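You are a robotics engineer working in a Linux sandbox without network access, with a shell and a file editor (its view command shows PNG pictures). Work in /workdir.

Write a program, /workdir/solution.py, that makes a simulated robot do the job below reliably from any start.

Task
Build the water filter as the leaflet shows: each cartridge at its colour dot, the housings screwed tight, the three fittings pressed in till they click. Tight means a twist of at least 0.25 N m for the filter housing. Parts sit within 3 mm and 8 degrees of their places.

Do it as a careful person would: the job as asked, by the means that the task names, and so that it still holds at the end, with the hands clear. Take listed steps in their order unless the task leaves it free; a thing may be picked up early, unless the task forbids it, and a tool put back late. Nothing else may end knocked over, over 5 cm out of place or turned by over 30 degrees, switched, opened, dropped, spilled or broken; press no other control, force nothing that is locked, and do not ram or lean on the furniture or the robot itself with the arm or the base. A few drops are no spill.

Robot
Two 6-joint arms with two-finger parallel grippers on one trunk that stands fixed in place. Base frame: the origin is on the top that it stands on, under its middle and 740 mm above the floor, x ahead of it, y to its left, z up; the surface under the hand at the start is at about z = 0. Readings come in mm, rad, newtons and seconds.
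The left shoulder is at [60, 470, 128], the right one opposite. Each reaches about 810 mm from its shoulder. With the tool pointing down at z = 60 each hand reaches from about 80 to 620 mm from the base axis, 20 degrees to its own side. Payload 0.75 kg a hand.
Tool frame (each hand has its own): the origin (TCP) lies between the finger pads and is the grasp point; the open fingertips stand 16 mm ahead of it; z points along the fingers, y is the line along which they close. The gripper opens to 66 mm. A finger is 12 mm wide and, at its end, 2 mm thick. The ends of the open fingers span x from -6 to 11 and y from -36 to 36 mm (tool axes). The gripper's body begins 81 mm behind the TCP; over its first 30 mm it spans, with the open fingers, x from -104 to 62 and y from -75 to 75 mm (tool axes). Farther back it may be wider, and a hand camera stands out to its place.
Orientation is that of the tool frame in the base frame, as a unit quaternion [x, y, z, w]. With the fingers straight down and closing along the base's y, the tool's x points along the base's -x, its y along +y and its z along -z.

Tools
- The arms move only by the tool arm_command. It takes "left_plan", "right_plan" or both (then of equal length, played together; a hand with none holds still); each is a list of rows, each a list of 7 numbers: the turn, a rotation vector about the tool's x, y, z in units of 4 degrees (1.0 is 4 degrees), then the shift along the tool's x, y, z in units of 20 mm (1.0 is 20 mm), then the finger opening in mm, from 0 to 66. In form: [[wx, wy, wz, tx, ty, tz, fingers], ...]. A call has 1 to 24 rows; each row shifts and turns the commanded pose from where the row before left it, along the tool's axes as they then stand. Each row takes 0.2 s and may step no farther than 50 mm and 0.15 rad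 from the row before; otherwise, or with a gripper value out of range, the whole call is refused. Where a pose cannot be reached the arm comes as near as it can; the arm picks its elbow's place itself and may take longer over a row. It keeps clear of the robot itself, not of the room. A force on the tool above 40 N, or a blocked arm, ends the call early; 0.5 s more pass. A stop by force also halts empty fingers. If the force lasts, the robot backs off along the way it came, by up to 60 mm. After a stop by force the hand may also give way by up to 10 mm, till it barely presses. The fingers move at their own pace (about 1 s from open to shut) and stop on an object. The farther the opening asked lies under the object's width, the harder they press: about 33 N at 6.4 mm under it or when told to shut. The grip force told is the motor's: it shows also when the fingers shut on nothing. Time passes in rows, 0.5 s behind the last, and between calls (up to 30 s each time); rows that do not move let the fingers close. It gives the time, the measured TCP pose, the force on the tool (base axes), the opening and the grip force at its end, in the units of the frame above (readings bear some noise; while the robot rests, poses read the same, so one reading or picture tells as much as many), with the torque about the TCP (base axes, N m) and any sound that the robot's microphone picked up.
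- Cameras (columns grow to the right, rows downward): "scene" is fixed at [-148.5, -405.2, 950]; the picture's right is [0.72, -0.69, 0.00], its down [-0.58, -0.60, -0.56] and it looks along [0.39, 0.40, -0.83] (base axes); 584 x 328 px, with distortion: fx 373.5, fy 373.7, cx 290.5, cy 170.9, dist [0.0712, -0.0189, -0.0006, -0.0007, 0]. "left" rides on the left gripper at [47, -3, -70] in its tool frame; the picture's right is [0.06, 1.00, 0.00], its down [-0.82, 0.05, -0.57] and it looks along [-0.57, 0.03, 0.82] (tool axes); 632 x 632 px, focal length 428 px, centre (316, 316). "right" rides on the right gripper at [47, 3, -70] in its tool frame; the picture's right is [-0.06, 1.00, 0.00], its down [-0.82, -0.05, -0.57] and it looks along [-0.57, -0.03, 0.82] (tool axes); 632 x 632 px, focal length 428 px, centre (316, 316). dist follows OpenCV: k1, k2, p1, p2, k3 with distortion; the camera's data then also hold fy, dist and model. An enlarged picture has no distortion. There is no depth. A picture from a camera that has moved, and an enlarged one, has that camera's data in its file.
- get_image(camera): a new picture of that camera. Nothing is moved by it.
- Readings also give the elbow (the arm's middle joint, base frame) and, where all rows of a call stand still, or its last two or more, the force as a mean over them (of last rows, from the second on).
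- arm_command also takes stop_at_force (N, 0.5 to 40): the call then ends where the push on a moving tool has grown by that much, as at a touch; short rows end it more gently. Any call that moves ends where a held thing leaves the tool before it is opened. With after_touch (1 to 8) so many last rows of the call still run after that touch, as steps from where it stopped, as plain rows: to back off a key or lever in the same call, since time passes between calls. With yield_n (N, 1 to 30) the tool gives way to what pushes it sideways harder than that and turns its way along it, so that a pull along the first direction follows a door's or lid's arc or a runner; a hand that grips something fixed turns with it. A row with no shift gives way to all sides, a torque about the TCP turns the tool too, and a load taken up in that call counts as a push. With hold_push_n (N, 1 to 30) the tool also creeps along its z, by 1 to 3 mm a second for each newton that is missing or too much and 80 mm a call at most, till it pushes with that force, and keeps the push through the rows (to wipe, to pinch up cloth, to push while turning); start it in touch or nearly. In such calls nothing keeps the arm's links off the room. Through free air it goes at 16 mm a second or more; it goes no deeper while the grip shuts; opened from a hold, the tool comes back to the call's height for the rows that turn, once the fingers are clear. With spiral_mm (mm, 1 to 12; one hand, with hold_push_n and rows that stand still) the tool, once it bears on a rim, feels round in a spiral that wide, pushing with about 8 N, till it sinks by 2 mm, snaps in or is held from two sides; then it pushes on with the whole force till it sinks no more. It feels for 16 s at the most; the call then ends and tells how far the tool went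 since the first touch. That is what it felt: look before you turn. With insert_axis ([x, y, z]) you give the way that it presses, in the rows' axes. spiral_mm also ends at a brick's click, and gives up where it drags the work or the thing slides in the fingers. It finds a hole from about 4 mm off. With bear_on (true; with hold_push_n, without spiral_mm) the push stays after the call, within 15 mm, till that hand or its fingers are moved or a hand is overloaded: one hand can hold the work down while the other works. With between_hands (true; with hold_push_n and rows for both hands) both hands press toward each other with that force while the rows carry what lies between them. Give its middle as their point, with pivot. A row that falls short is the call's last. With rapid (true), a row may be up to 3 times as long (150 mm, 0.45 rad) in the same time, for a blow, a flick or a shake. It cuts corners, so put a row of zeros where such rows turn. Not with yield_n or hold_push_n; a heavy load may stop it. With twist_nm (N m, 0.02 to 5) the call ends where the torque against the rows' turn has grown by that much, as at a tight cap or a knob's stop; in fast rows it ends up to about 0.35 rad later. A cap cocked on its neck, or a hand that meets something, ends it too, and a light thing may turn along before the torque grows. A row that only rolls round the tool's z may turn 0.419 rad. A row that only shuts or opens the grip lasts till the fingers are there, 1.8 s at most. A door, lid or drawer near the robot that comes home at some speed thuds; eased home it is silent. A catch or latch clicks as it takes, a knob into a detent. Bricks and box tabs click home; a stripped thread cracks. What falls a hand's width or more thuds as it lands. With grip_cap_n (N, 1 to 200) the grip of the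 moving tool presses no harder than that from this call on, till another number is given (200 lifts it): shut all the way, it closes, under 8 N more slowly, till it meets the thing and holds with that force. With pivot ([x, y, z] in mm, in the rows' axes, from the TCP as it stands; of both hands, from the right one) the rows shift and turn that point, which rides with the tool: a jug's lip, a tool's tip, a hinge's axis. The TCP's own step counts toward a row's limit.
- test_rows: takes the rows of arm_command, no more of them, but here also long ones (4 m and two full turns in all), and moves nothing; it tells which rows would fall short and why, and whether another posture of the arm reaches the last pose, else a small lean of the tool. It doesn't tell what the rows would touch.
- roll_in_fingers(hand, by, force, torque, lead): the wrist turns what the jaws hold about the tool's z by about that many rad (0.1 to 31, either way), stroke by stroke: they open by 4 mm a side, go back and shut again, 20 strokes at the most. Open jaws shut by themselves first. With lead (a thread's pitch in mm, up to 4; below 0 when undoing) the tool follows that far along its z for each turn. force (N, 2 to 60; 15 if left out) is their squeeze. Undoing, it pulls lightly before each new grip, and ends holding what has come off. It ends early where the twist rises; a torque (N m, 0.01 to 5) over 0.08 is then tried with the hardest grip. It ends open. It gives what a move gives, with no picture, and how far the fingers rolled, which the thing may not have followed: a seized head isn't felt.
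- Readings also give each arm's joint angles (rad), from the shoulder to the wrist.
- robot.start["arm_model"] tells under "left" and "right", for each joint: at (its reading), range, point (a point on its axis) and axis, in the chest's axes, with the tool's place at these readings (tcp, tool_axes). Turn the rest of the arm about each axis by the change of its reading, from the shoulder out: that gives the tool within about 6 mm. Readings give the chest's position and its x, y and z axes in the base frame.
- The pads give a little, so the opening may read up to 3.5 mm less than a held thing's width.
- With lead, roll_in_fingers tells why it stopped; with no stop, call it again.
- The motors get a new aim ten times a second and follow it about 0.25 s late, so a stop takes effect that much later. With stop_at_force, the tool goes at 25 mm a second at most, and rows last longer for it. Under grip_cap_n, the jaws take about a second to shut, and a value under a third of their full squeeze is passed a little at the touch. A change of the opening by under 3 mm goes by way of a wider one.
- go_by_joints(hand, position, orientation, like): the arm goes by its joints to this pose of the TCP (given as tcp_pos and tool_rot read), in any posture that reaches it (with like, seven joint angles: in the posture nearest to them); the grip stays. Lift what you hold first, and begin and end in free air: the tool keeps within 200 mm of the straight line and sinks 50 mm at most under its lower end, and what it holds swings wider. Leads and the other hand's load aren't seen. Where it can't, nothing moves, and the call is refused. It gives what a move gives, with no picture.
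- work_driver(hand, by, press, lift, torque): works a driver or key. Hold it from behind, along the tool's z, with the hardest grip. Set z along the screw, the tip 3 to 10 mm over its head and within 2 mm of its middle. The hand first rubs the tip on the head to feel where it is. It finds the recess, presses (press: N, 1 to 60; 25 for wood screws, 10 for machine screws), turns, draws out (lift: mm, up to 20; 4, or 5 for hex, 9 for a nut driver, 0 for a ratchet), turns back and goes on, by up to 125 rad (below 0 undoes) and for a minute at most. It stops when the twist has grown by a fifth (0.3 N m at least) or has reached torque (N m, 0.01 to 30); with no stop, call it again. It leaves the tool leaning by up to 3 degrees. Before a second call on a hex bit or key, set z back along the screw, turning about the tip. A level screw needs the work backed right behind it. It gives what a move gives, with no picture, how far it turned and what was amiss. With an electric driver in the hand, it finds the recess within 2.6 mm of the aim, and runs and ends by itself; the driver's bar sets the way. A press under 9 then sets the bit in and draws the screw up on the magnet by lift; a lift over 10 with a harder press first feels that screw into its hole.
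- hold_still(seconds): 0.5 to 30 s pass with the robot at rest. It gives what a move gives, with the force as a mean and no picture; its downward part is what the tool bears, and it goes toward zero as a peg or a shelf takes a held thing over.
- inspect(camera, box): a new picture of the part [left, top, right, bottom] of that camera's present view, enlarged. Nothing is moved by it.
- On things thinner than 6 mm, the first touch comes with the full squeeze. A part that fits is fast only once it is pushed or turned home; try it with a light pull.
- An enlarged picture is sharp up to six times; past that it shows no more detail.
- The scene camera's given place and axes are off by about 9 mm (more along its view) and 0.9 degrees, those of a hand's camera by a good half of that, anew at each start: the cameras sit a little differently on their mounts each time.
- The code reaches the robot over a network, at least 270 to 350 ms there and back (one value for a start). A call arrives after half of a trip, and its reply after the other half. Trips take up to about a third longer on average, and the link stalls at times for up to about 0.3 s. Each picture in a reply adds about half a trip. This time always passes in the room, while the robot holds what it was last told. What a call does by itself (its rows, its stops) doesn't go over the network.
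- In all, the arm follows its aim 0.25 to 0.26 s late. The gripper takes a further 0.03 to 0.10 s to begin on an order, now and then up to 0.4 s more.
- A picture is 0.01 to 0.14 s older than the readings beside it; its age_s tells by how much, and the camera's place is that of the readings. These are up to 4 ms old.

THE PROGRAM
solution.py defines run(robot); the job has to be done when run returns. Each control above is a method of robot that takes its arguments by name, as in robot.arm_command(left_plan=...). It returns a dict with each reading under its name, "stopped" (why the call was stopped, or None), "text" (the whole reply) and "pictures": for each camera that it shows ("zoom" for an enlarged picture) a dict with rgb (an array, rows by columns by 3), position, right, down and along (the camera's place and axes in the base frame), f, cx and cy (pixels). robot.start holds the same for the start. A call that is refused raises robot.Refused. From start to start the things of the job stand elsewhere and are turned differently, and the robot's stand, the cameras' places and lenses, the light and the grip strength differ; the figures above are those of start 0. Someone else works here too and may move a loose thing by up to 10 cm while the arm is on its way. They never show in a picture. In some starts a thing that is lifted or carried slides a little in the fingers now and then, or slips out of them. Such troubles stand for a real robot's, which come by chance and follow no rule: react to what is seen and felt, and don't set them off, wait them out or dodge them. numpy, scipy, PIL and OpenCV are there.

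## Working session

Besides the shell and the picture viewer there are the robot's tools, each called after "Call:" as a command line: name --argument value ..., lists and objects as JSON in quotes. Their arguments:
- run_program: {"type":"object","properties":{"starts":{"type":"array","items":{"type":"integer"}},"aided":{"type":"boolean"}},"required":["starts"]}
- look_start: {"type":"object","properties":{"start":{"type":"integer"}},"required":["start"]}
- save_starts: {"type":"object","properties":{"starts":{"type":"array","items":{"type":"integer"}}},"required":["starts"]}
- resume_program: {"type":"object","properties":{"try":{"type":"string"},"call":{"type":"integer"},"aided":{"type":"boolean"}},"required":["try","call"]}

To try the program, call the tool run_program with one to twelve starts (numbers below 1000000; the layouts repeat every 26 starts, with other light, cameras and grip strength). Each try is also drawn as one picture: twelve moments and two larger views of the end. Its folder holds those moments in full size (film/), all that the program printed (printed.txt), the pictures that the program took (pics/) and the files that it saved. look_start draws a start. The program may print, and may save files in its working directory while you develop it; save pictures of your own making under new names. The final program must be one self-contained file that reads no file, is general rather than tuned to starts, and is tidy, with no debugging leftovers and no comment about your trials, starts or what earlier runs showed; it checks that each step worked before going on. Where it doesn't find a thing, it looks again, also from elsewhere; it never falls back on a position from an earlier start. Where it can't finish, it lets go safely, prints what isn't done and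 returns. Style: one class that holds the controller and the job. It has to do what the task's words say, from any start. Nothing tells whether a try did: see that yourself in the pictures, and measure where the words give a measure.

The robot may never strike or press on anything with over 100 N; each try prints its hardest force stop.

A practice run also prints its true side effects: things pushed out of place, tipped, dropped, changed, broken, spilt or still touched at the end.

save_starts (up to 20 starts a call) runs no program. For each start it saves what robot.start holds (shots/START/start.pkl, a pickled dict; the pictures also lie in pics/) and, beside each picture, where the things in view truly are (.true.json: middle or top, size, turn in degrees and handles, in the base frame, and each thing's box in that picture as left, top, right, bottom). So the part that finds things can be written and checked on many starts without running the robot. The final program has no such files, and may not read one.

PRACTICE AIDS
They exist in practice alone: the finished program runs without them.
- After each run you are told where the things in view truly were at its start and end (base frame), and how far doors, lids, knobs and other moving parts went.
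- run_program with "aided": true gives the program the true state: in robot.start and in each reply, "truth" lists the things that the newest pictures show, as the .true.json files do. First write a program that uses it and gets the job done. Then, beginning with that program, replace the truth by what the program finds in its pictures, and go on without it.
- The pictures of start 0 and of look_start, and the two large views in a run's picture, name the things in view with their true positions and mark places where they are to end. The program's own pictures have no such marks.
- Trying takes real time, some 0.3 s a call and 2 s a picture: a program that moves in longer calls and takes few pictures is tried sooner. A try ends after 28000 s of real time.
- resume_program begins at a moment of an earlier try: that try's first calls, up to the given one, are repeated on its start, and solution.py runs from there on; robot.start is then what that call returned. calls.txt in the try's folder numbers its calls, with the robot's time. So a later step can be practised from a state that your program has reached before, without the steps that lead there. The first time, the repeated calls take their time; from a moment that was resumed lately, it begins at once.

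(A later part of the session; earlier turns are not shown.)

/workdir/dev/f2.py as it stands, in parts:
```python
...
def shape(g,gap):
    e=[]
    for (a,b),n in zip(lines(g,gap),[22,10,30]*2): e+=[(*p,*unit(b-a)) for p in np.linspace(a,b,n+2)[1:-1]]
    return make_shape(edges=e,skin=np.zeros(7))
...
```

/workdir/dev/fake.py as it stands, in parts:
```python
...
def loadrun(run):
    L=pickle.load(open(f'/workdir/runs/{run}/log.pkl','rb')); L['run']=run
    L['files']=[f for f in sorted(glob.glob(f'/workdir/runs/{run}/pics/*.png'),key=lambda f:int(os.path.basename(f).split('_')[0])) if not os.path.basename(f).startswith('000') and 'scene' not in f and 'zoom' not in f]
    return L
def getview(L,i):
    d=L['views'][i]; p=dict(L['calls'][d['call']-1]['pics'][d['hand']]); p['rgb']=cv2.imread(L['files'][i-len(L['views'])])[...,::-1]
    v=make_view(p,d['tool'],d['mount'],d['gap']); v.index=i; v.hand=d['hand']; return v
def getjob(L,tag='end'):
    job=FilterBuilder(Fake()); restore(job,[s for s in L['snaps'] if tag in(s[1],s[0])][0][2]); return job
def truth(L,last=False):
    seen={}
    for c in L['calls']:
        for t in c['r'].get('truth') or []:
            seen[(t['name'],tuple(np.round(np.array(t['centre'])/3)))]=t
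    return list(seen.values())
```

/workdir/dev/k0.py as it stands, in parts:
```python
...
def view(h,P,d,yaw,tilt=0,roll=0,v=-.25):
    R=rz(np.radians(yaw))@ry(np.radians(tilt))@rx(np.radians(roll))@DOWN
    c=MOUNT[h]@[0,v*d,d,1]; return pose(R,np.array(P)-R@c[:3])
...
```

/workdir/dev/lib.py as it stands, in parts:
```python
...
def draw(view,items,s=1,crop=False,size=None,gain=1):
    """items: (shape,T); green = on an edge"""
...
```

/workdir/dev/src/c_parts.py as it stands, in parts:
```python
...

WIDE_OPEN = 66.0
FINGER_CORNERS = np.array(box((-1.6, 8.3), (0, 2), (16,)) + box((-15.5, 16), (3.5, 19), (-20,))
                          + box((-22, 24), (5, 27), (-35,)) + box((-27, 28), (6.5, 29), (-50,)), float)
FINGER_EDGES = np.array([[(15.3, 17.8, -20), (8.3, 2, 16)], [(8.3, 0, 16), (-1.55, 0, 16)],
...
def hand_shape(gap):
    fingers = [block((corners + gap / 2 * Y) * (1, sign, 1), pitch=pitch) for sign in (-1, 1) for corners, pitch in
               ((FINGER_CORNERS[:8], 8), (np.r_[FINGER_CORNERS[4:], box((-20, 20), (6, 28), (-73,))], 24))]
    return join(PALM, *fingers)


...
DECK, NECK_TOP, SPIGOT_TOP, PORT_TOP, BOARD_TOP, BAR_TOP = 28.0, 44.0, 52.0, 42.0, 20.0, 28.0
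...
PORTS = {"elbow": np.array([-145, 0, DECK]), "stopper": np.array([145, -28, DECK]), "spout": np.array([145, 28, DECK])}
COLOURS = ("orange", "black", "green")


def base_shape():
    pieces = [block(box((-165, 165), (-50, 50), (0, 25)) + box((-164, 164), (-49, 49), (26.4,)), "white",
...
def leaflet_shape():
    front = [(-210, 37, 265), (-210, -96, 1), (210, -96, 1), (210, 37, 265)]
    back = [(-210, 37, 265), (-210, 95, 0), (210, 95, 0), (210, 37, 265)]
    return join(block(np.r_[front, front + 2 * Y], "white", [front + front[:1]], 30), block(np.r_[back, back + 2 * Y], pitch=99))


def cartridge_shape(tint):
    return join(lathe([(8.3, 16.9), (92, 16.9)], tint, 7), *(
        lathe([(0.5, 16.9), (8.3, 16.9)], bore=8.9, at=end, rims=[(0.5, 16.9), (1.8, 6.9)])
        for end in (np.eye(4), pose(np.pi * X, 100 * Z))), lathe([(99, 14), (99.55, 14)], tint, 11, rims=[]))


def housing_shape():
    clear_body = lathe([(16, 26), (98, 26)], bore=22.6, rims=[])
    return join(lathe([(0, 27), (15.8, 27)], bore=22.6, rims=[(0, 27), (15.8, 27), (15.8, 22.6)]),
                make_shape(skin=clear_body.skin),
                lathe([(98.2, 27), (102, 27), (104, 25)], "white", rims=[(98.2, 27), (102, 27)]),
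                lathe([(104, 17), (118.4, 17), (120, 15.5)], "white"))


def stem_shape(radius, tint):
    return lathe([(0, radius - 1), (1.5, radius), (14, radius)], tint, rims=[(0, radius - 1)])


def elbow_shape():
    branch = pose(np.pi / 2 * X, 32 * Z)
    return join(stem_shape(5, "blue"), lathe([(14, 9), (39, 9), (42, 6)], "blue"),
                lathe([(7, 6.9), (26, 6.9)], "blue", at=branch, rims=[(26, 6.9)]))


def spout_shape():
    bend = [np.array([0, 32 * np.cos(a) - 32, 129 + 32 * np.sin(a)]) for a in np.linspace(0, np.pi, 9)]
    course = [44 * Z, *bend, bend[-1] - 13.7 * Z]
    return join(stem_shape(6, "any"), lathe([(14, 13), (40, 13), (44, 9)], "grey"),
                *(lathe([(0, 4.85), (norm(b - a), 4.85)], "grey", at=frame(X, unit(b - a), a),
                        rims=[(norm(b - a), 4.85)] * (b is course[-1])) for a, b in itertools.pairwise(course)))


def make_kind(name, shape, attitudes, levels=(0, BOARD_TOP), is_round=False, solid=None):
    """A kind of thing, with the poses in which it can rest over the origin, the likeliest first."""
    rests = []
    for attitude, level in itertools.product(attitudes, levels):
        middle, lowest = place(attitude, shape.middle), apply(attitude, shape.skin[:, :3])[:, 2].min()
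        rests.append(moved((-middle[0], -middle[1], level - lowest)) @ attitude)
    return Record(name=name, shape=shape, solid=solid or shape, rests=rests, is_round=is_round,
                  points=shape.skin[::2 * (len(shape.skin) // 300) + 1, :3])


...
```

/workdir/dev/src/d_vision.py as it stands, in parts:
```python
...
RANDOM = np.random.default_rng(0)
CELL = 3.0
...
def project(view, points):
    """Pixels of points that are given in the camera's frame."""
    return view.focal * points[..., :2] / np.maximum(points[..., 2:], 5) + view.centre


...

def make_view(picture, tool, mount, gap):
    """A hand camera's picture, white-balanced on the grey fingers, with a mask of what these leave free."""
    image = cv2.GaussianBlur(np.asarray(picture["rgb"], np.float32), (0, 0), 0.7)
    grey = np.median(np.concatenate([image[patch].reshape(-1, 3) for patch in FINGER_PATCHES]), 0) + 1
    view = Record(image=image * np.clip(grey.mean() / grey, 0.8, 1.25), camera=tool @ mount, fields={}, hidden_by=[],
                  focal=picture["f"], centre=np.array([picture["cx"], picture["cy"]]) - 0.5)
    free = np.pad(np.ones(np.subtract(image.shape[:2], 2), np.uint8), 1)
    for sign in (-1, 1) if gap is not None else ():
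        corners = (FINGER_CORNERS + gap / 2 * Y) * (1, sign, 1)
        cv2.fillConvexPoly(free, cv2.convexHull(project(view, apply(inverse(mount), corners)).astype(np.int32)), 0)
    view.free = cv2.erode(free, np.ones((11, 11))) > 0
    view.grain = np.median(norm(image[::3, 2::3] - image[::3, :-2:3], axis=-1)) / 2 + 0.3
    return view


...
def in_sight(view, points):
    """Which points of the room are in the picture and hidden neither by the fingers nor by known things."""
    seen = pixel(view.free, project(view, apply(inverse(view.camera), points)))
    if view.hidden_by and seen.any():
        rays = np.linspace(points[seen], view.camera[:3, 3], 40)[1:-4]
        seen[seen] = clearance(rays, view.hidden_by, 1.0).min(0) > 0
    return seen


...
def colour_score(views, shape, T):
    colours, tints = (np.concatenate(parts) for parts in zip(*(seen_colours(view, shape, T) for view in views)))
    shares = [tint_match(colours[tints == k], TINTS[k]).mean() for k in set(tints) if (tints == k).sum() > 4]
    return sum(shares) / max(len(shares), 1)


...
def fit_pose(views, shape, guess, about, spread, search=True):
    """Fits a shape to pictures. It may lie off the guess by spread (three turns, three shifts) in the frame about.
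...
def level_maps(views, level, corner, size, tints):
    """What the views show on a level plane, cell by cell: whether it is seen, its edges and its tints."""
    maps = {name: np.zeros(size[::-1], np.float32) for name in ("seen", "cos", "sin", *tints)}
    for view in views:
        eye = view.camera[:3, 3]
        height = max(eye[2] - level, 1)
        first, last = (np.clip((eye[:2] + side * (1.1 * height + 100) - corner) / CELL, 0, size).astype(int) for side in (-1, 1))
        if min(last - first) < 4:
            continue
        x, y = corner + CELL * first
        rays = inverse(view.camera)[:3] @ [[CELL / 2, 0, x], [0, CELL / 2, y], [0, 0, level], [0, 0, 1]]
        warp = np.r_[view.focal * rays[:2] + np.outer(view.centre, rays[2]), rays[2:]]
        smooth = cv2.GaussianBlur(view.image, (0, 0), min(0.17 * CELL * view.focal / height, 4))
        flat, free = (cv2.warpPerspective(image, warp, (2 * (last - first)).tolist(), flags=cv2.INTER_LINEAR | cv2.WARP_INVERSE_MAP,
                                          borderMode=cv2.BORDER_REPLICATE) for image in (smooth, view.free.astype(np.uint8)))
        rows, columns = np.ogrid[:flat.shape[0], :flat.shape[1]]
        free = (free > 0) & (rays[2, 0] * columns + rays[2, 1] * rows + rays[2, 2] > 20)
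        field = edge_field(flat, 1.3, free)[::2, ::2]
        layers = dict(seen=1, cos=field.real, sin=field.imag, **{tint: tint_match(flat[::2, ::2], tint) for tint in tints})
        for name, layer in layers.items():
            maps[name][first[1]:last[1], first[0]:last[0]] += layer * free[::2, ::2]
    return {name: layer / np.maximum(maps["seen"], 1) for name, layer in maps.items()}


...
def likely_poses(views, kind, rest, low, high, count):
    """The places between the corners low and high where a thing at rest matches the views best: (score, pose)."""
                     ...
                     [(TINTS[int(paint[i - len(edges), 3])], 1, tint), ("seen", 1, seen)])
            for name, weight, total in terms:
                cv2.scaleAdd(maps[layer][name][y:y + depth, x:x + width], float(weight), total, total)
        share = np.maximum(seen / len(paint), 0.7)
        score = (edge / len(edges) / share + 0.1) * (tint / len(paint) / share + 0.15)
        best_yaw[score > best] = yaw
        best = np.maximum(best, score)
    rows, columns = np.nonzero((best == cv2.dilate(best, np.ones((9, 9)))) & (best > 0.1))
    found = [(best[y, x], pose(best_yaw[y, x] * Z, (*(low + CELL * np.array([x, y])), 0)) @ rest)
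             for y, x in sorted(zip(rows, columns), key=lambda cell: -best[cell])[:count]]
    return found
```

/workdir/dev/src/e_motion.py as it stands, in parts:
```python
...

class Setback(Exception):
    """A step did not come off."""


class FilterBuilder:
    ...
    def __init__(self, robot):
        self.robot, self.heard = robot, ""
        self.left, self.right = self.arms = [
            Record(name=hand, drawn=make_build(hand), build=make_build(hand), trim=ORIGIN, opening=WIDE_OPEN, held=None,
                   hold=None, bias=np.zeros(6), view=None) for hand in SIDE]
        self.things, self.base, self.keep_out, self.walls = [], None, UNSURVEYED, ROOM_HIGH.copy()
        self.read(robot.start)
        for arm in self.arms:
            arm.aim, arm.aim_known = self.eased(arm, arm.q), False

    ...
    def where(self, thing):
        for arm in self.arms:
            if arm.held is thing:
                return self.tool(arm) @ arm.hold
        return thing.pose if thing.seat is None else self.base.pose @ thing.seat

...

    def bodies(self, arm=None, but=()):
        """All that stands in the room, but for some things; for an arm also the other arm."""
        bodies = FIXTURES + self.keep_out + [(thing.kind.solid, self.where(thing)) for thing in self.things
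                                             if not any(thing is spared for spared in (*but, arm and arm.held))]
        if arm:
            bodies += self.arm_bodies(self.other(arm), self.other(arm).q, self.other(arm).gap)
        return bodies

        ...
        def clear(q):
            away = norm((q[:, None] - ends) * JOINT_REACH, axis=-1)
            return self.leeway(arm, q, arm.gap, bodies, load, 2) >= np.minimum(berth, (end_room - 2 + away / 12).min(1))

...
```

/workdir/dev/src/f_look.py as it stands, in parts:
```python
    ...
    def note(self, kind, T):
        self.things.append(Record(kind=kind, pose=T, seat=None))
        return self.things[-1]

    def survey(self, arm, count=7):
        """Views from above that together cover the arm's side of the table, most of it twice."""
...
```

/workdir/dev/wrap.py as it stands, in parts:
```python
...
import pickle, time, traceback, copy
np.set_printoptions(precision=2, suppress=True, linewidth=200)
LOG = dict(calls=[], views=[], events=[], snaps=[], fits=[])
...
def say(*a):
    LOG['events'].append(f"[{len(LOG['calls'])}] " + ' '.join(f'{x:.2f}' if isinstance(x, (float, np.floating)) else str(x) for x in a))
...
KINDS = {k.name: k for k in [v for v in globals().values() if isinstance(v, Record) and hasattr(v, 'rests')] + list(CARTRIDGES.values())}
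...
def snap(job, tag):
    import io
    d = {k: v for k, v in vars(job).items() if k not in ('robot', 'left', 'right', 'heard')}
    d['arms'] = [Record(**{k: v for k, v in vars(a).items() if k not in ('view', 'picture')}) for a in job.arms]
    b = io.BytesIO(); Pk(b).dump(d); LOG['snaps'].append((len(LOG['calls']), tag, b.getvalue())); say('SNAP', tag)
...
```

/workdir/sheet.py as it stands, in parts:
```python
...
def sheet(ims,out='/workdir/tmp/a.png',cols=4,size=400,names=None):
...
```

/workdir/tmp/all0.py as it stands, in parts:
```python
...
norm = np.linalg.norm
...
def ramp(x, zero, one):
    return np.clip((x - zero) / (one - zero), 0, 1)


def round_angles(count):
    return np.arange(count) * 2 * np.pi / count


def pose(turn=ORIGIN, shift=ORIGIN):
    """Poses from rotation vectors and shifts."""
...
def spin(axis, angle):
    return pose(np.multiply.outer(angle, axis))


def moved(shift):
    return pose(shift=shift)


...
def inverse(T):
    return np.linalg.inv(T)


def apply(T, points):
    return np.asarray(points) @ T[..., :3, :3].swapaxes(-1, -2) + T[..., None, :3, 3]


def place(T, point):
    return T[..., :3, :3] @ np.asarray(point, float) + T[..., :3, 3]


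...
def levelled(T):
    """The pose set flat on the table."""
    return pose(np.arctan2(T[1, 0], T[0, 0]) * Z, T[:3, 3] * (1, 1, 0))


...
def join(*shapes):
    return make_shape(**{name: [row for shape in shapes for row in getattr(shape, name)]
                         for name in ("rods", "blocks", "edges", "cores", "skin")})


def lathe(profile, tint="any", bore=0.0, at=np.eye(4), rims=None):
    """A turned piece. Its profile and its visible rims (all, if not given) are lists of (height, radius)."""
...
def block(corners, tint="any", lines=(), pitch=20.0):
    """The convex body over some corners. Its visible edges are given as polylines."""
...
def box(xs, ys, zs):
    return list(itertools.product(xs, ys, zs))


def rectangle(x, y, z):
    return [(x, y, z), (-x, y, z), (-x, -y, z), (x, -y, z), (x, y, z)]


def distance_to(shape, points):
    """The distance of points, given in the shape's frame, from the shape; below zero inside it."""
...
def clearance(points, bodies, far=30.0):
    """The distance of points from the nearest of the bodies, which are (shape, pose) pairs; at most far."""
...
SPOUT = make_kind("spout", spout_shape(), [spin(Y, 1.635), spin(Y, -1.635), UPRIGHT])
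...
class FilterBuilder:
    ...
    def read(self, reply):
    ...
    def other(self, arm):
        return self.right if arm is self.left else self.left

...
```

View /workdir/tmp/a.png

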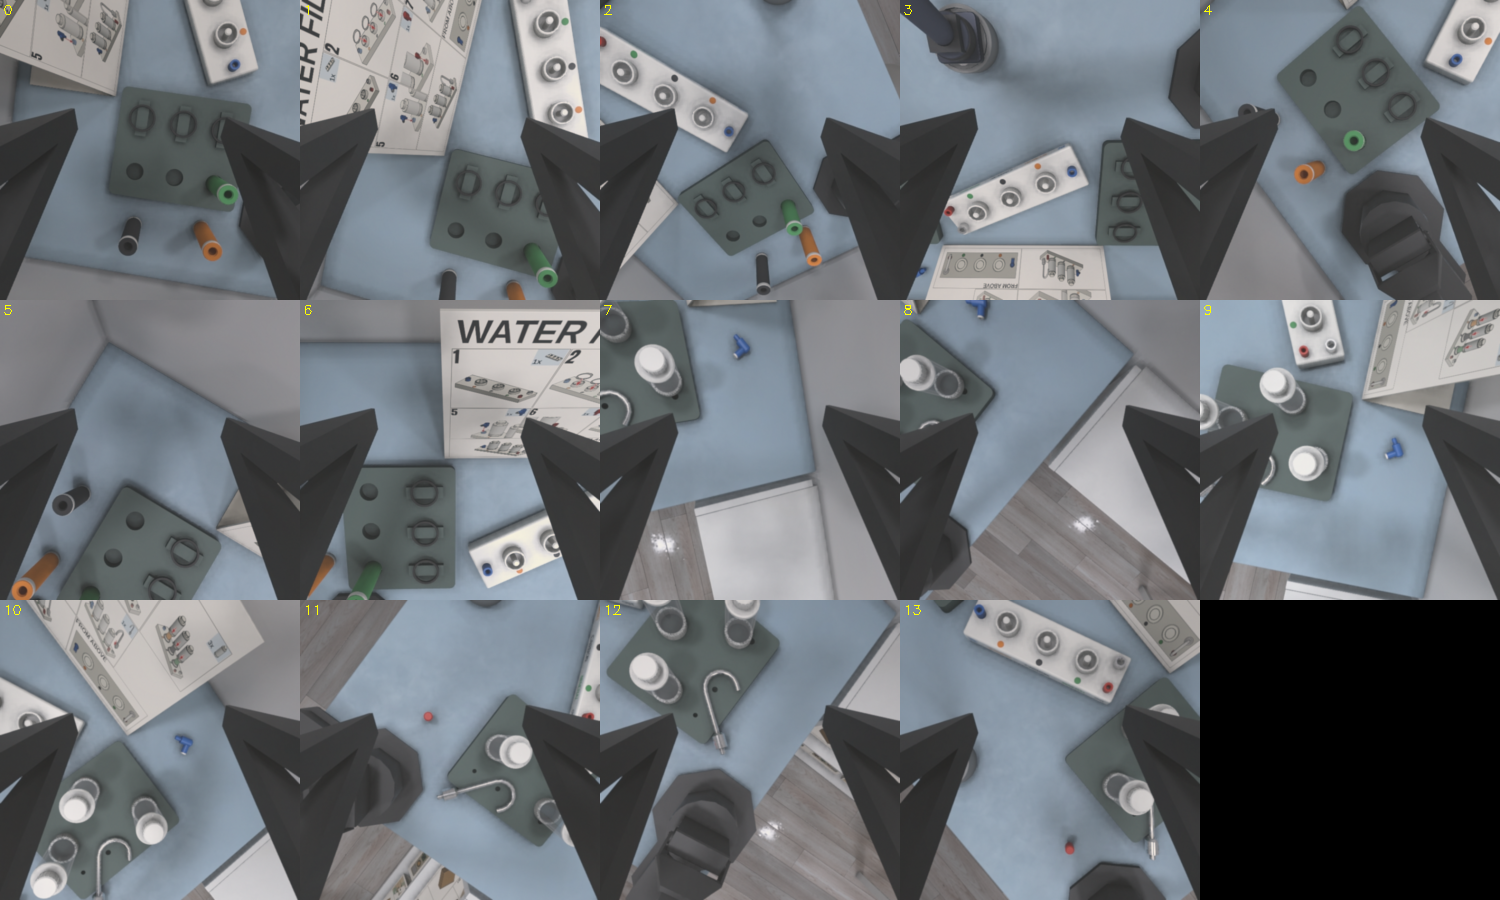

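```bash
cd /workdir/dev; python - <<'E'
p='src/d_vision.py'; s=open(p).read()
s=s.replace('''    found = [(best[y, x], pose(best_yaw[y, x] * Z, (*(low + CELL * np.array([x, y])), 0)) @ rest)
             for y, x in sorted(zip(rows, columns), key=lambda cell: -best[cell])[:count]]
    return found
''','''    return [(best[y, x], pose(best_yaw[y, x] * Z, (*(low + CELL * np.array([x, y])), 0)) @ rest)
            for y, x in sorted(zip(rows, columns), key=lambda cell: -best[cell])[:count]]


def best_views(views, kind, T, count=3):
    """The views that show most of a thing at T, and largest."""
    points = apply(T, RANDOM.permutation(kind.points)[:30])
    worth = [in_sight(view, points).mean() / norm(view.camera[:3, 3] - points.mean(0)) for view in views]
    return [views[i] for i in np.argsort(worth)[::-1][:count] if worth[i] >= 0.3 * max(worth)]


def fit_resting(views, kind, guess, reach=4.0):
    """Fits a thing that rests near the guess. Its merit tells how well both outline and colours agree."""
    views, size = best_views(views, kind, guess), norm(kind.shape.high - kind.shape.low)
    lean = 0.1 if kind is SPOUT else 0.006
    yaw = 0.001 if kind.is_round and abs(guess[2, 2]) > 0.9 else min(3 * reach / size, 0.3)
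    fit = fit_pose(views, kind.shape, guess, moved(place(guess, kind.shape.middle)),
                   (lean, lean, yaw, reach, reach, 1.2 + lean * size / 3))
    fit.merit = fit.quality * (0.1 + colour_score(views, kind.shape, fit.pose))
    return fit


def find(views, kind, low, high, count=1):
    """Fits of up to count things of a kind between the corners low and high, the best first."""
    fits = []
    for rest in kind.rests:
        for score, guess in likely_poses(views, kind, rest, np.array(low), np.array(high), count + 1):
            fits.append(fit_resting(views, kind, guess))
            fits[-1].score = score
    chosen = []
    for fit in sorted(fits, key=lambda fit: -fit.merit):
        fit.middle = place(fit.pose, kind.shape.middle)
        if all(norm(fit.middle - other.middle) > norm(kind.shape.high - kind.shape.low) / 2.8 for other in chosen):
            chosen.append(fit)
    return chosen[:count]

''')
open(p,'w').write(s)
E
cat > s5.py <<'E'
from fake import *
NAME={'board':'board','leaflet':'leaflet','seal':'seal','housing':'filter housing','elbow':'elbow','stopper':'stopper','spout':'spout'}
def test(s):
    L=loadrun(f'012_start{s}'); n=len(L['views']); V=[getview(L,i) for i in range(n-14,n)]; tr=truth(L); out=[]
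    for name,k in KINDS.items():
        if name=='base' or (len(sys.argv)>1 and not any(a in name for a in sys.argv[1:])): continue
        T=np.array([t['centre'] for t in tr if NAME.get(name,name.split()[0]) in t['name']]); t0=time.time()
        F=find(V,k,(-40,-640),(740,640),len(T)+1)
        o=[]
        for f in F:
            d=f.middle-T[norm(T-f.middle,axis=1).argmin()]
            o.append(f"{'X' if norm(d)>16 else ''}{f.score*100:.0f}/{f.quality*100:.0f}/{f.merit*100:.0f}")
        out.append((name,' '.join(o)+f' ({time.time()-t0:.0f}s)'))
    return out
from multiprocessing import Pool
cv2.setNumThreads(1)
R=Pool(2).map(test,(2,8,11,12,13,17,24,25))
for k in range(len(R[0])): print(R[0][k][0],' | '.join(r[k][1] for r in R))
E
export OMP_NUM_THREADS=1; time python s5.py
```

```text
board 80/47/36 55/60/34 (1s) | 100/67/64 72/61/49 (1s) | 100/78/69 75/74/55 (1s) | 93/74/65 82/59/48 (2s) | 74/73/54 70/63/45 (1s) | 93/74/61 68/51/44 (1s) | 100/87/79 53/75/35 (1s) | 105/77/68 76/70/54 (1s)
leaflet 93/78/83 (3s) | 68/84/91 X62/36/30 (3s) | 95/83/86 X65/39/4 (3s) | 54/75/77 X56/58/62 (4s) | 80/77/79 (4s) | 84/72/69 (4s) | 76/72/78 X66/84/8 (3s) | 88/93/94 X56/56/6 (3s)
seal 94/67/73 92/66/73 93/64/70 X57/18/20 (3s) | 88/58/64 88/55/61 90/53/58 X49/14/12 (3s) | 96/77/85 91/76/84 95/75/83 X69/18/20 (3s) | 95/81/89 93/78/85 89/76/83 X52/30/32 (3s) | 93/77/85 94/76/83 88/70/77 X58/44/14 (3s) | 93/59/65 91/57/63 96/54/60 X70/53/34 (3s) | 92/80/88 98/78/86 93/76/83 X45/12/10 (3s) | 99/84/92 98/83/91 92/79/86 X67/48/30 (3s)
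housing 96/69/75 94/64/70 88/61/67 X66/34/35 (9s) | 92/64/70 97/61/67 100/61/67 X68/19/20 (9s) | 86/76/82 92/70/75 92/67/72 X73/30/29 (9s) | 92/71/77 100/69/73 97/67/71 X65/26/25 (8s) | 89/62/67 96/59/63 81/54/58 X65/21/20 (8s) | 93/65/68 94/60/59 80/56/57 X74/16/17 (9s) | 86/53/58 83/47/52 73/44/49 X77/33/36 (8s) | 89/84/89 89/75/78 87/70/72 X73/24/25 (9s)
elbow 52/47/41 X23/20/14 (5s) | 45/55/50 X26/30/13 (5s) | 60/59/55 X39/32/23 (5s) | 51/46/41 X33/33/16 (5s) | 44/42/36 X29/29/11 (5s) | 43/50/40 X26/33/14 (5s) | 48/55/45 X39/33/17 (5s) | 43/58/44 X30/34/15 (5s)
stopper 65/73/58 X28/40/25 (3s) | X29/50/32 X53/40/25 (3s) | 75/67/53 X36/55/36 (3s) | 63/80/64 X24/55/28 (3s) | 68/69/57 X59/44/28 (3s) | 62/64/50 X48/35/21 (3s) | 77/70/62 X32/41/29 (3s) | 71/79/70 X43/49/28 (3s)
spout X80/39/42 72/38/40 (12s) | 67/53/58 X49/34/31 (12s) | X65/48/53 X59/35/36 (12s) | X64/53/58 X71/29/32 (12s) | X70/59/65 X74/39/43 (11s) | X60/26/29 X54/27/29 (11s) | 51/45/45 X53/41/45 (12s) | 72/57/58 X80/45/49 (12s)
orange cartridge 86/63/60 X12/65/6 (5s) | 91/76/73 X13/67/7 (5s) | 87/90/86 X36/17/12 (6s) | 93/92/90 X25/25/19 (5s) | 91/78/74 X11/88/9 (5s) | 83/69/66 X23/19/10 (5s) | 90/87/85 X26/16/9 (5s) | 92/85/74 X17/22/9 (6s)
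black cartridge 81/65/65 X64/41/45 (4s) | 95/68/70 X54/44/49 (5s) | 81/62/66 X54/28/31 (5s) | 83/70/73 X49/16/17 (5s) | 83/88/94 X52/25/28 (5s) | 82/45/47 X54/17/15 (5s) | 89/77/77 X44/22/23 (5s) | 92/85/89 X64/62/68 (5s)
green cartridge 76/60/49 X12/64/7 (5s) | 83/83/80 X12/76/8 (5s) | 85/89/83 X15/12/3 (5s) | 85/92/81 X12/92/9 (5s) | 76/81/66 X12/78/8 (6s) | 74/58/49 X11/69/7 (5s) | 77/57/52 X12/87/9 (5s) | 79/91/75 X15/21/10 (5s)
real	3m29.379s
user	6m39.600s
sys	0m11.259s
```

```bash
cd /workdir/dev; cat > s6.py <<'E'
from fake import *
def test(s):
    L=loadrun(f'012_start{s}'); n=len(L['views']); V=[getview(L,i) for i in range(n-14,n)]; tr=truth(L); k=SPOUT
    T=np.array([t['centre'] for t in tr if 'spout' in t['name']])[0]
    f=find(V,k,T[:2]-40,T[:2]+40,1)[0]; print(s,f.middle-T,round(f.score,2),round(f.quality,2),round(f.merit,2),f.pose[2,:3])
    B=best_views(V,k,f.pose)
    return [draw(B[i%len(B)],[(k.shape,f.pose)],crop=True,size=330) for i in range(2)]
from multiprocessing import Pool
cv2.setNumThreads(1)
R=Pool(2).map(test,(2,8,11,12,13,17,24,25))
sheet(sum(R,[]),cols=4,size=330)
E
export OMP_NUM_THREADS=1; time python s6.py
```

```text
8 [-7.46  1.48  1.2 ] 0.62 0.5 0.54 [0.95 0.28 0.1 ]
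12 [-1.4   1.7  -0.77] 0.38 0.36 0.39 [ 1.   -0.   -0.03]
17 [ 4.84  0.81 -2.41] 0.67 0.22 0.23 [-0.95 -0.31 -0.08]
25 [ 3.77  0.83 -0.07] 0.86 0.57 0.58 [-1.    0.01 -0.05]
real	0m15.518s
user	0m27.966s
sys	0m0.830s
```

View /workdir/tmp/a.png

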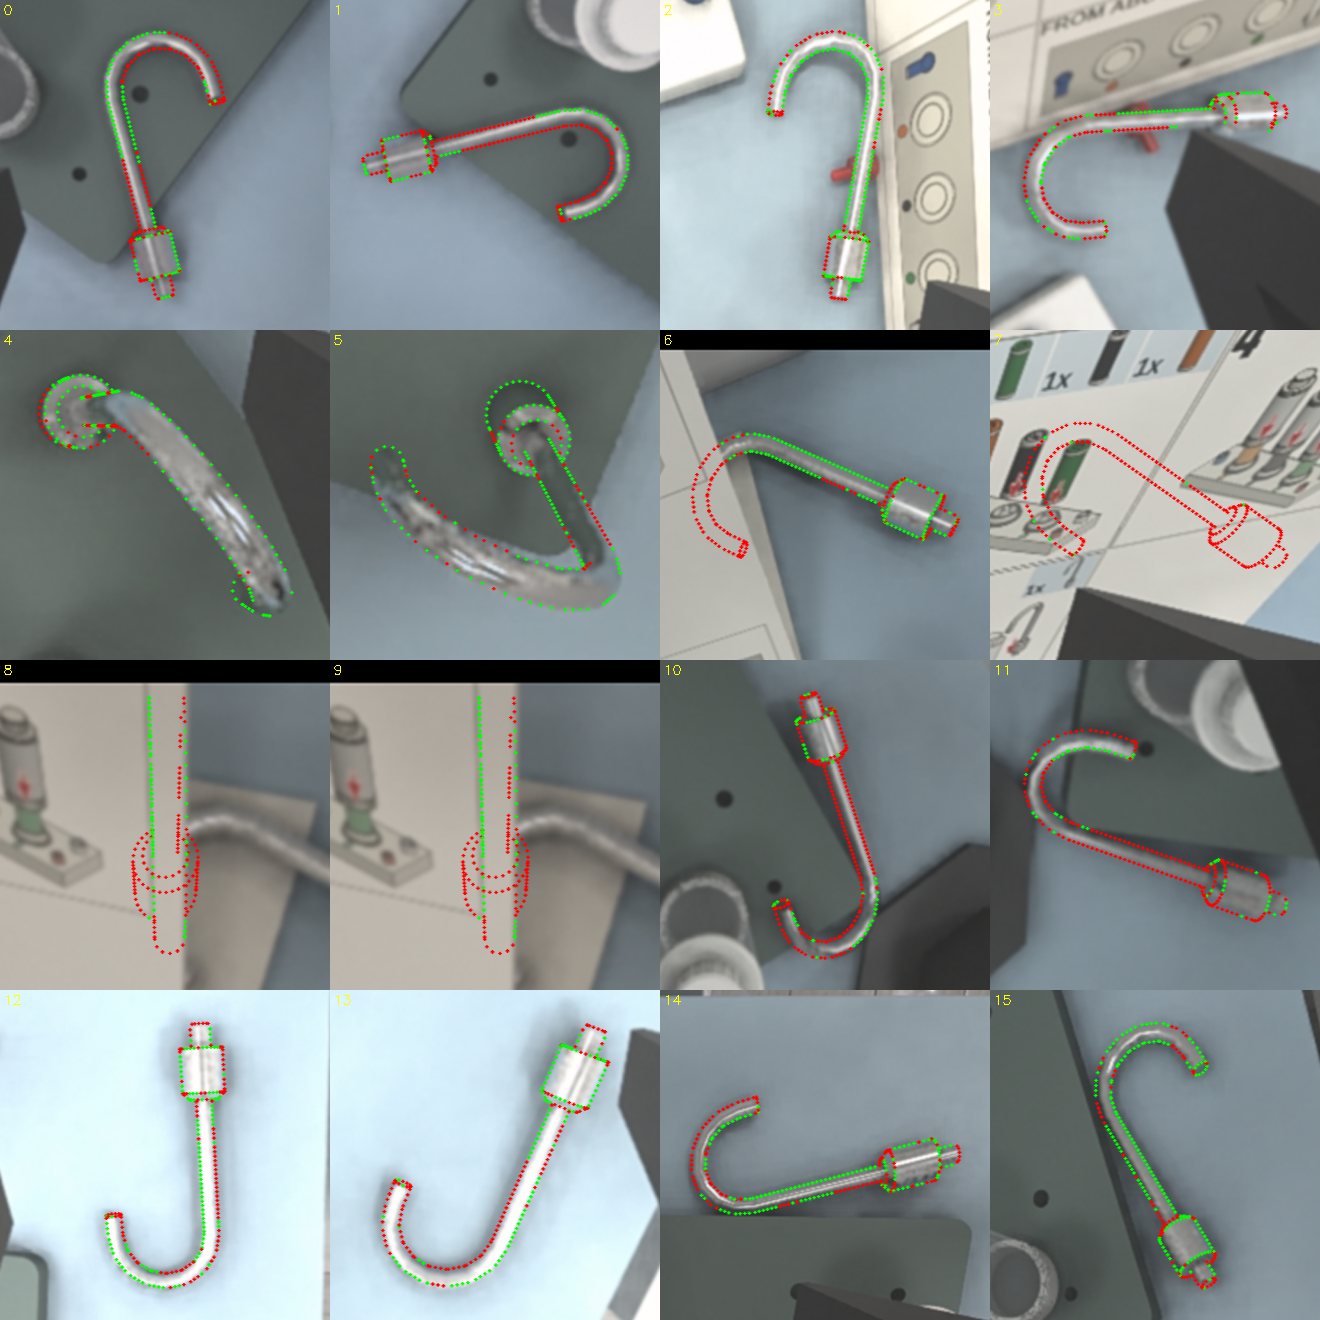

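```bash
cd /workdir/dev; python - <<'E'
p='src/d_vision.py'; s=open(p).read()
s=s.replace('''        rays = np.linspace(points[seen], view.camera[:3, 3], 40)[1:-4]
        seen[seen] = clearance(rays, view.hidden_by, 1.0).min(0) > 0
''','''        rays = np.linspace(points[seen], view.camera[:3, 3], 40)[1:-4]
        girth = np.outer(ramp(np.arange(len(rays)), 0, 5), norm(rays[1] - rays[0], axis=1) / 2.5)
        seen[seen] = (clearance(rays, view.hidden_by, 10.0) > girth).all(0)
''')
s=s.replace("view.free = cv2.erode(free, np.ones((11, 11))) > 0","view.free = view.vacant = cv2.erode(free, np.ones((11, 11))) > 0")
s=s.replace("for image in (smooth, view.free.astype(np.uint8)))","for image in (smooth, view.vacant.astype(np.uint8)))")
s=s.replace('''        corners = (FINGER_CORNERS + gap / 2 * Y) * (1, sign, 1)
        cv2.fillConvexPoly(free, cv2.convexHull(project(view, apply(inverse(mount), corners)).astype(np.int32)), 0)
''','''        blot_out(free, view, apply(tool, (FINGER_CORNERS + gap / 2 * Y) * (1, sign, 1)))
''')
s=s.replace('''def make_view(''','''def blot_out(mask, view, points):
    """Clears a view's mask where the convex body over some points of the room shows."""
    local = apply(inverse(view.camera), points)
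    if (local[:, 2] > 5).any():
        cv2.fillConvexPoly(mask, cv2.convexHull(project(view, local[local[:, 2] > 5]).astype(np.int32)), 0)


def make_view(''')
a=s.index("def find(views")
s=s[:a]+'''def table_edge(views, axis, inner, outer):
    """Where, between inner and outer along x (0) or y (1), the table top ends; inner if that does not show."""
    corner, size = np.array([150.0, -550]), np.array([170, 366])
    corner[axis], size[axis] = min(inner, outer), abs(outer - inner) / CELL
    maps = level_maps(views, 0, corner, size, ())
    strength = (1 - 2 * axis) * maps["cos"].sum(axis) / np.maximum(maps["seen"].sum(axis), 30)
    places = corner[axis] + CELL * np.flatnonzero(strength > max(0.8 * strength.max(), 0.4))
    return min(places, key=lambda value: abs(value - inner), default=inner)

'''
open(p,'w').write(s)

p='src/c_parts.py'; s=open(p).read()
a=s.index("def make_kind(")
s=s[:a]+'''def grips(centre, width, cost, axis=UPRIGHT, spins=SPINS, depth=9.0, lean=np.pi):
    """Ways to grip a rod at a point of its axis: the jaws spun round the axis, the hand leaning from it."""
    leans = [angle for angle in SPINS - np.pi if abs(angle) <= lean]
    tools = (moved(centre) @ axis @ spin(Z, spins) @ spin(Y, np.add(leans, np.pi))[:, None]
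             @ moved((-PAD_MIDDLE, 0, -depth)))
    return [Record(tools=row, width=width, cost=cost) for row in tools]


def make_kind(name, shape, attitudes=(UPRIGHT,), levels=(0,), is_round=False, solid=None, **handling):
    """A kind of thing, with the poses in which it can rest over the origin.

    A part also has its grips, the height over its seat at which it meets the base (entry), and the height from which
    it may be let go (drop).
    """
    rests = []
    for attitude, level in itertools.product(attitudes, levels):
        middle, lowest = place(attitude, shape.middle), apply(attitude, shape.skin[:, :3])[:, 2].min()
        rests.append(moved((-middle[0], -middle[1], level - lowest)) @ attitude)
    return Record(name=name, shape=shape, solid=solid or shape, rests=rests, is_round=is_round,
                  points=shape.skin[::2 * (len(shape.skin) // 300) + 1, :3], **handling)


BASE = make_kind("base", base_shape())
BOARD = make_kind("board", block(box((-134, 134), (-114, 114), (0, 19.5)), "board", [rectangle(134, 114, 19.5)]))
BAR = make_kind("bar", block(box((-14, 14), (-40, 40), (BOARD_TOP, BAR_TOP))))
LEAFLET = make_kind("leaflet", leaflet_shape())
SEAL = make_kind("seal", seal_shape(), [UPRIGHT], (BAR_TOP, BOARD_TOP, 0), True, entry=16, drop=4,
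                 grips=grips(2.5 * Z, 55, 0, depth=12, lean=0.8) + grips(2.5 * Z, 55, 3, depth=14.6, lean=0.1))
CARTRIDGES = {tint: make_kind(tint + " cartridge", cartridge_shape(tint), [UPRIGHT, LYING], (2, BOARD_TOP), True,
                              entry=24, drop=0,
                              grips=grips(82 * Z, 34, 0) + grips(50 * Z, 34, 2) + grips(18 * Z, 34, 3))
              for tint in COLOURS}
HOUSING = make_kind("housing", housing_shape(), [UPRIGHT, LYING], (BOARD_TOP, 0), True,
                    lathe([(0, 27), (104, 27), (104, 17), (120, 17)]), entry=16, drop=8,
                    grips=grips(113 * Z, 34, 0) + grips(90 * Z, 54, 1) + grips(50 * Z, 54, 3) + grips(12 * Z, 54, 4))
ELBOW = make_kind("elbow", elbow_shape(), [LYING, inverse(LYING), UPRIGHT], (0, BOARD_TOP), entry=14, drop=0,
                  grips=grips(33 * Z, 18, 0) + grips(19 * Z, 18, 1, depth=10.5) + grips(6 * Z, 10, 3, depth=12)
                  + grips((0, -19, 32), 14, 2, spin(X, np.pi / 2), depth=11))
STOPPER = make_kind("stopper", stopper_shape(), [UPRIGHT, LYING], (0, BOARD_TOP), True, entry=14, drop=0,
                    grips=grips(23 * Z, 18, 0, depth=10.5) + grips(6 * Z, 8, 3, depth=12))
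SPOUT = make_kind("spout", spout_shape(), [spin(Y, 1.635), spin(Y, -1.635), UPRIGHT], (0, 12), entry=14, drop=0,
                  grips=grips(28 * Z, 26, 0) + grips(62 * Z, 10, 1, depth=11) + grips(105 * Z, 10, 2, depth=12))


@functools.cache
def grip_table(name):
    """Those grips of a part that the open fingers can come to. Of a round part, a group differs only in spin."""
    kind, rows = PARTS[name], []
    for group, row in enumerate(kind.grips):
        hand = hand_shape(min(row.width + 7, WIDE_OPEN)).skin[:, :3]
        swept = apply(row.tools, np.concatenate([hand - back * Z for back in (0, 6, 13, 21, 30)]))
        between = distance_to(hand_shape(row.width), apply(inverse(row.tools), kind.shape.skin[:, :3])).min(1)
        for tool in row.tools[(clearance(swept, [(kind.solid, UPRIGHT)], 2.0).min(1) > 1) & (between > -0.5)]:
            rows.append((tool, row.width, row.cost, group if kind.is_round else len(rows)))
    return Record(**dict(zip(("tools", "widths", "costs", "groups"), map(np.array, zip(*rows)))))


PARTS = {kind.name: kind for kind in (SEAL, *CARTRIDGES.values(), HOUSING, ELBOW, STOPPER, SPOUT)}


'''
s=s.replace('''COLOURS = ("orange", "black", "green")
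''','''COLOURS = ("orange", "black", "green")
UPRIGHT, LYING = np.eye(4), spin(Y, np.pi / 2)
SPINS = round_angles(24)
''').replace("WIDE_OPEN = 66.0\n","WIDE_OPEN = 66.0\nPAD_MIDDLE = 2.8    # the tool's x at the middle of the fingertips\n")
s=s.replace('''def cartridge_shape(''','''def seal_shape():
    return lathe([(0.4, 27.5), (4.6, 27.5)], "black", 23, rims=list(itertools.product((0.4, 4.6), (23, 27.5))))


def cartridge_shape(''').replace('''def spout_shape(''','''def stopper_shape():
    return join(stem_shape(4, "red"), lathe([(14, 9), (30, 9), (32, 7)], "red"))


def spout_shape(''')
open(p,'w').write(s)

p='src/f_look.py'; s=open(p).read()
s+='''
    def past_others(self, views, thing):
        """Tells the views what may hide a thing from them, and where they show things that are known already."""
        hands = [(hand_shape(round(arm.gap)), self.tool(arm)) for arm in self.arms]
        for view in views:
            fresh = [hand for arm, hand in zip(self.arms, hands[::-1]) if arm.view is view]
            view.hidden_by, vacant = self.bodies(but=[thing], keep_out=False) + fresh, view.free.astype(np.uint8)
            for other in self.things:
                if other is not thing and other.kind.name not in ("base", "board", "bar", "spout"):
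                    blot_out(vacant, view, apply(self.where(other), other.kind.points))
            view.vacant = vacant > 0
        return views

    def can_rest(self, thing, T):
        """Whether a thing at T would lie on something, and not inside it."""
        points = apply(T, thing.kind.points)
        if thing.kind.name not in PARTS:
            return True
        room = np.minimum(clearance(points, self.bodies(but=[thing], keep_out=False)), points[:, 2])
        return room.min() < 7 and (room < -5).mean() < 0.3

    def discover(self, views, thing, low, high):
        """Searches the views for a thing between the corners low and high. Says whether it was found."""
        kind, views = thing.kind, self.past_others(views, thing)
        low, high = np.maximum(low, self.table[0]), np.minimum(high, self.table[1])
        guesses = [guess for rest in kind.rests for guess in likely_poses(views, kind, rest, low, np.maximum(high, low + 30), 6)
                   if self.can_rest(thing, guess[1])]
        fits = [fit_resting(views, kind, T) for _, T in sorted(guesses, key=lambda guess: -guess[0])[:7]]
        alike = [place(self.where(other), kind.shape.middle) for other in self.things if other.kind is kind and other is not thing]
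        fits = [fit for fit in fits if fit.merit > LEAST_MERIT and self.can_rest(thing, fit.pose) and all(
            norm(place(fit.pose, kind.shape.middle) - middle) > 0.8 * np.ptp(kind.points[:, 1]) for middle in alike + thing.not_at)]
        say('discover', kind.name, [(round(f.merit, 2), place(f.pose, kind.shape.middle).round()) for f in sorted(fits, key=lambda f: -f.merit)[:3]])
        if fits:
            thing.pose = max(fits, key=lambda fit: fit.merit).pose
        return bool(fits)

    def take_stock(self):
        """Finds the walls and everything on the table."""
        kinds = [LEAFLET, BOARD, BOARD, HOUSING, HOUSING, HOUSING, *CARTRIDGES.values(), SEAL, SEAL, SEAL, ELBOW, SPOUT, STOPPER]
        missing, views = [self.note(kind, NOWHERE) for kind in kinds], []
        for _ in range(3):
            views += self.survey(self.left) + self.survey(self.right)
            self.table = np.array([(-60, table_edge(views, 1, -520, -700)),
                                   (table_edge(views, 0, 670, 800), table_edge(views, 1, 560, 720))])
            missing = [thing for thing in missing if not self.discover(views, thing, *self.table)]
            if all(thing.kind is STOPPER or thing.kind is ELBOW for thing in missing):
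                break
        self.walls[:2], self.keep_out = self.table[1], []
        boards = [thing.pose for thing in self.things if thing.kind is BOARD]
        for seal in [thing.pose[:3, 3] for thing in self.things if thing.kind is SEAL]:
            if seal[2] > (BOARD_TOP + BAR_TOP) / 2:
                board = levelled(min(boards, key=lambda T: norm(T[:3, 3] - seal)))
                self.note(BAR, moved((seal - board[:3, 3]) * (1, 1, 0)) @ board)
'''
s=s.replace("Record(kind=kind, pose=T, seat=None)","Record(kind=kind, pose=T, seat=None, not_at=[])")
open(p,'w').write(s)
p='src/e_motion.py'; s=open(p).read()
s=s.replace("def bodies(self, arm=None, but=()):","def bodies(self, arm=None, but=(), keep_out=True):").replace("FIXTURES + self.keep_out + [","FIXTURES + self.keep_out * keep_out + [")
s=s.replace("\n\nclass Setback","LEAST_MERIT = 0.25\nNOWHERE = moved(-2000 * Z)                                  # the pose of a thing that has not been found\n\n\nclass Setback")
s=s.replace("        self.read(robot.start)\n","        self.table = None\n        self.read(robot.start)\n")
open(p,'w').write(s)
s=open('wrap.py').read().replace("np.set_printoptions(precision=2,","np.set_printoptions(legacy='1.25', precision=2,"); open('wrap.py','w').write(s)
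E
cat > s5.py <<'E'
from fake import *
NAME={'housing':'filter housing'}
def test(s):
    L=loadrun(f'012_start{s}'); n=len(L['views']); V=[getview(L,i) for i in range(n-14,n)]; tr=truth(L); t0=time.time()
    job=getjob(L); it=iter([V,[],[],[],[],[]]); job.survey=lambda arm:next(it); LOG['events'].clear(); job.take_stock()
    o=f'{s} {time.time()-t0:.0f}s {job.table.ravel()[1:]} '
    for t in job.things:
        if t.kind is BAR: continue
        T=np.array([x['centre'] for x in tr if NAME.get(t.kind.name,t.kind.name.split()[0]) in x['name']]); m=place(t.pose,t.kind.shape.middle)
        d=m-T[norm(T-m,axis=1).argmin()]; o+=f'{t.kind.name[:3]} {norm(d[:2]):.0f},{d[2]:.0f} '
    del job.survey; LOG['snaps'].clear(); snap(job,'stock'); pickle.dump(dict(snaps=LOG['snaps']),open(f'/workdir/tmp/stock{s}.pkl','wb'))
    return o+'\n    '+'\n    '.join(e[13:].replace('array','') for e in LOG['events'][:15] if 'spout' in e or 'stopper' in e)
from multiprocessing import Pool
cv2.setNumThreads(1)
print(*Pool(2).map(test,[int(a) for a in sys.argv[1:]] or (2,8,11,12,13,17,24,25)),sep='\n')
E
export OMP_NUM_THREADS=1; time python s5.py; python - <<'E'
from fake import *
for n in PARTS: t=time.time(); g=grip_table(n); print(n,len(g.tools),np.unique(g.costs,return_counts=True),round(time.time()-t,1))
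print(len(hand_shape(30).skin))
E
```

```text
2 57s [-538.  685.  659.] bas 3,0 lea 3,-7 boa 2,-3 boa 2,-0 hou 3,-2 hou 3,-2 hou 3,-2 ora 3,-2 bla 2,-1 gre 2,1 sea 4,-3 sea 3,-3 sea 4,-2 elb 3,-0 spo 2,-3 sto 3,-2 
    spout [(0.34, ([ 264., -368.,   22.]))]
    stopper [(0.56, ([  74., -292.,   14.]))]
8 71s [-589.  733.  608.] bas 7,0 lea 6,-0 boa 11,-2 boa 4,1 hou 5,-1 hou 5,-1 hou 5,-0 ora 12,-0 bla 11,0 gre 10,-1 sea 11,-1 sea 9,-1 sea 9,-8 elb 5,-0 spo 8,1 sto 403,23 
    spout []
    stopper [(0.29, ([116.,  18.,  32.]))]
11 65s [-589.  745.  608.] bas 5,0 lea 8,-1 boa 5,-3 boa 6,3 hou 7,0 hou 6,0 hou 7,1 ora 4,-1 bla 4,-2 gre 4,-2 sea 4,-3 sea 5,-2 sea 4,-5 elb 8,1 spo 307,-7 sto 8,1 
    spout [(0.28, ([ 207., -146.,   82.])), (0.25, ([245., -52.,  87.]))]
    stopper [(0.53, ([ 349., -465.,   17.])), (0.37, ([ 138., -128.,   33.]))]
12 60s [-541.  688.  659.] bas 1,0 lea 1,1 boa 3,-2 boa 1,1 hou 1,-1 hou 1,-1 hou 0,-1 ora 3,0 bla 3,-0 gre 2,-0 sea 3,-1 sea 3,-1 sea 4,-3 elb 2,-0 spo 2,-1 sto 1,-1 
    spout [(0.6, ([ 592., -157.,   10.]))]
    stopper [(0.63, ([ 235., -398.,   15.]))]
13 67s [-592.  736.  605.] bas 2,0 lea 1,1 boa 3,-4 boa 1,2 hou 2,-2 hou 2,-2 hou 1,-2 ora 3,-2 bla 3,-3 gre 4,-3 sea 2,-4 sea 2,-3 sea 2,-3 elb 2,-1 spo 1,0 sto 2,-2 
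    spout [(0.44, ([ 616., -179.,   11.]))]
    stopper [(0.56, ([ 204., -378.,   14.]))]
17 89s [-589.  742.  605.] bas 4,0 lea 6,1 boa 3,-4 boa 5,0 hou 4,-0 hou 3,-1 hou 4,-1 ora 3,-0 bla 3,-2 gre 4,-1 sea 3,-4 sea 4,-3 sea 3,-6 elb 4,-0 spo 467,-1936 sto 4,-1 
    spout []
    stopper [(0.5, ([468., -99.,  15.]))]
24 65s [-595.  733.  605.] bas 5,0 lea 4,1 boa 4,-2 boa 7,4 hou 6,3 hou 7,2 hou 7,2 ora 3,-1 bla 4,-1 gre 4,-0 sea 4,-1 sea 4,-1 sea 4,-1 elb 6,1 spo 9,-0 sto 8,-0 
    spout [(0.42, ([ 502., -495.,   10.]))]
    stopper [(0.63, ([ 575., -367.,   16.]))]
25 77s [-589.  742.  608.] bas 4,0 lea 7,2 boa 4,-2 boa 5,1 hou 4,-1 hou 4,-0 hou 4,-0 ora 4,-0 bla 5,-1 gre 4,-1 sea 4,-1 sea 4,-1 sea 4,-1 elb 5,-1 spo 4,-0 sto 4,-2 
    spout []
    stopper [(0.7, ([ 257., -109.,   14.]))]
seal 192 (array([0, 3]), array([168,  24])) 0.1
orange cartridge 1536 (array([0, 2, 3]), array([480, 576, 480])) 1.1
black cartridge 1536 (array([0, 2, 3]), array([480, 576, 480])) 1.1
green cartridge 1536 (array([0, 2, 3]), array([480, 576, 480])) 1.1
housing 1536 (array([0, 1, 3, 4]), array([ 96, 432, 576, 432])) 2.4
elbow 1118 (array([0, 1, 2, 3]), array([146, 282, 364, 326])) 1.0
stopper 840 (array([0, 3]), array([576, 264])) 0.4
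spout 1056 (array([0, 1, 2]), array([432, 276, 348])) 1.6
576
real	4m57.592s
user	8m50.501s
sys	0m16.171s
```

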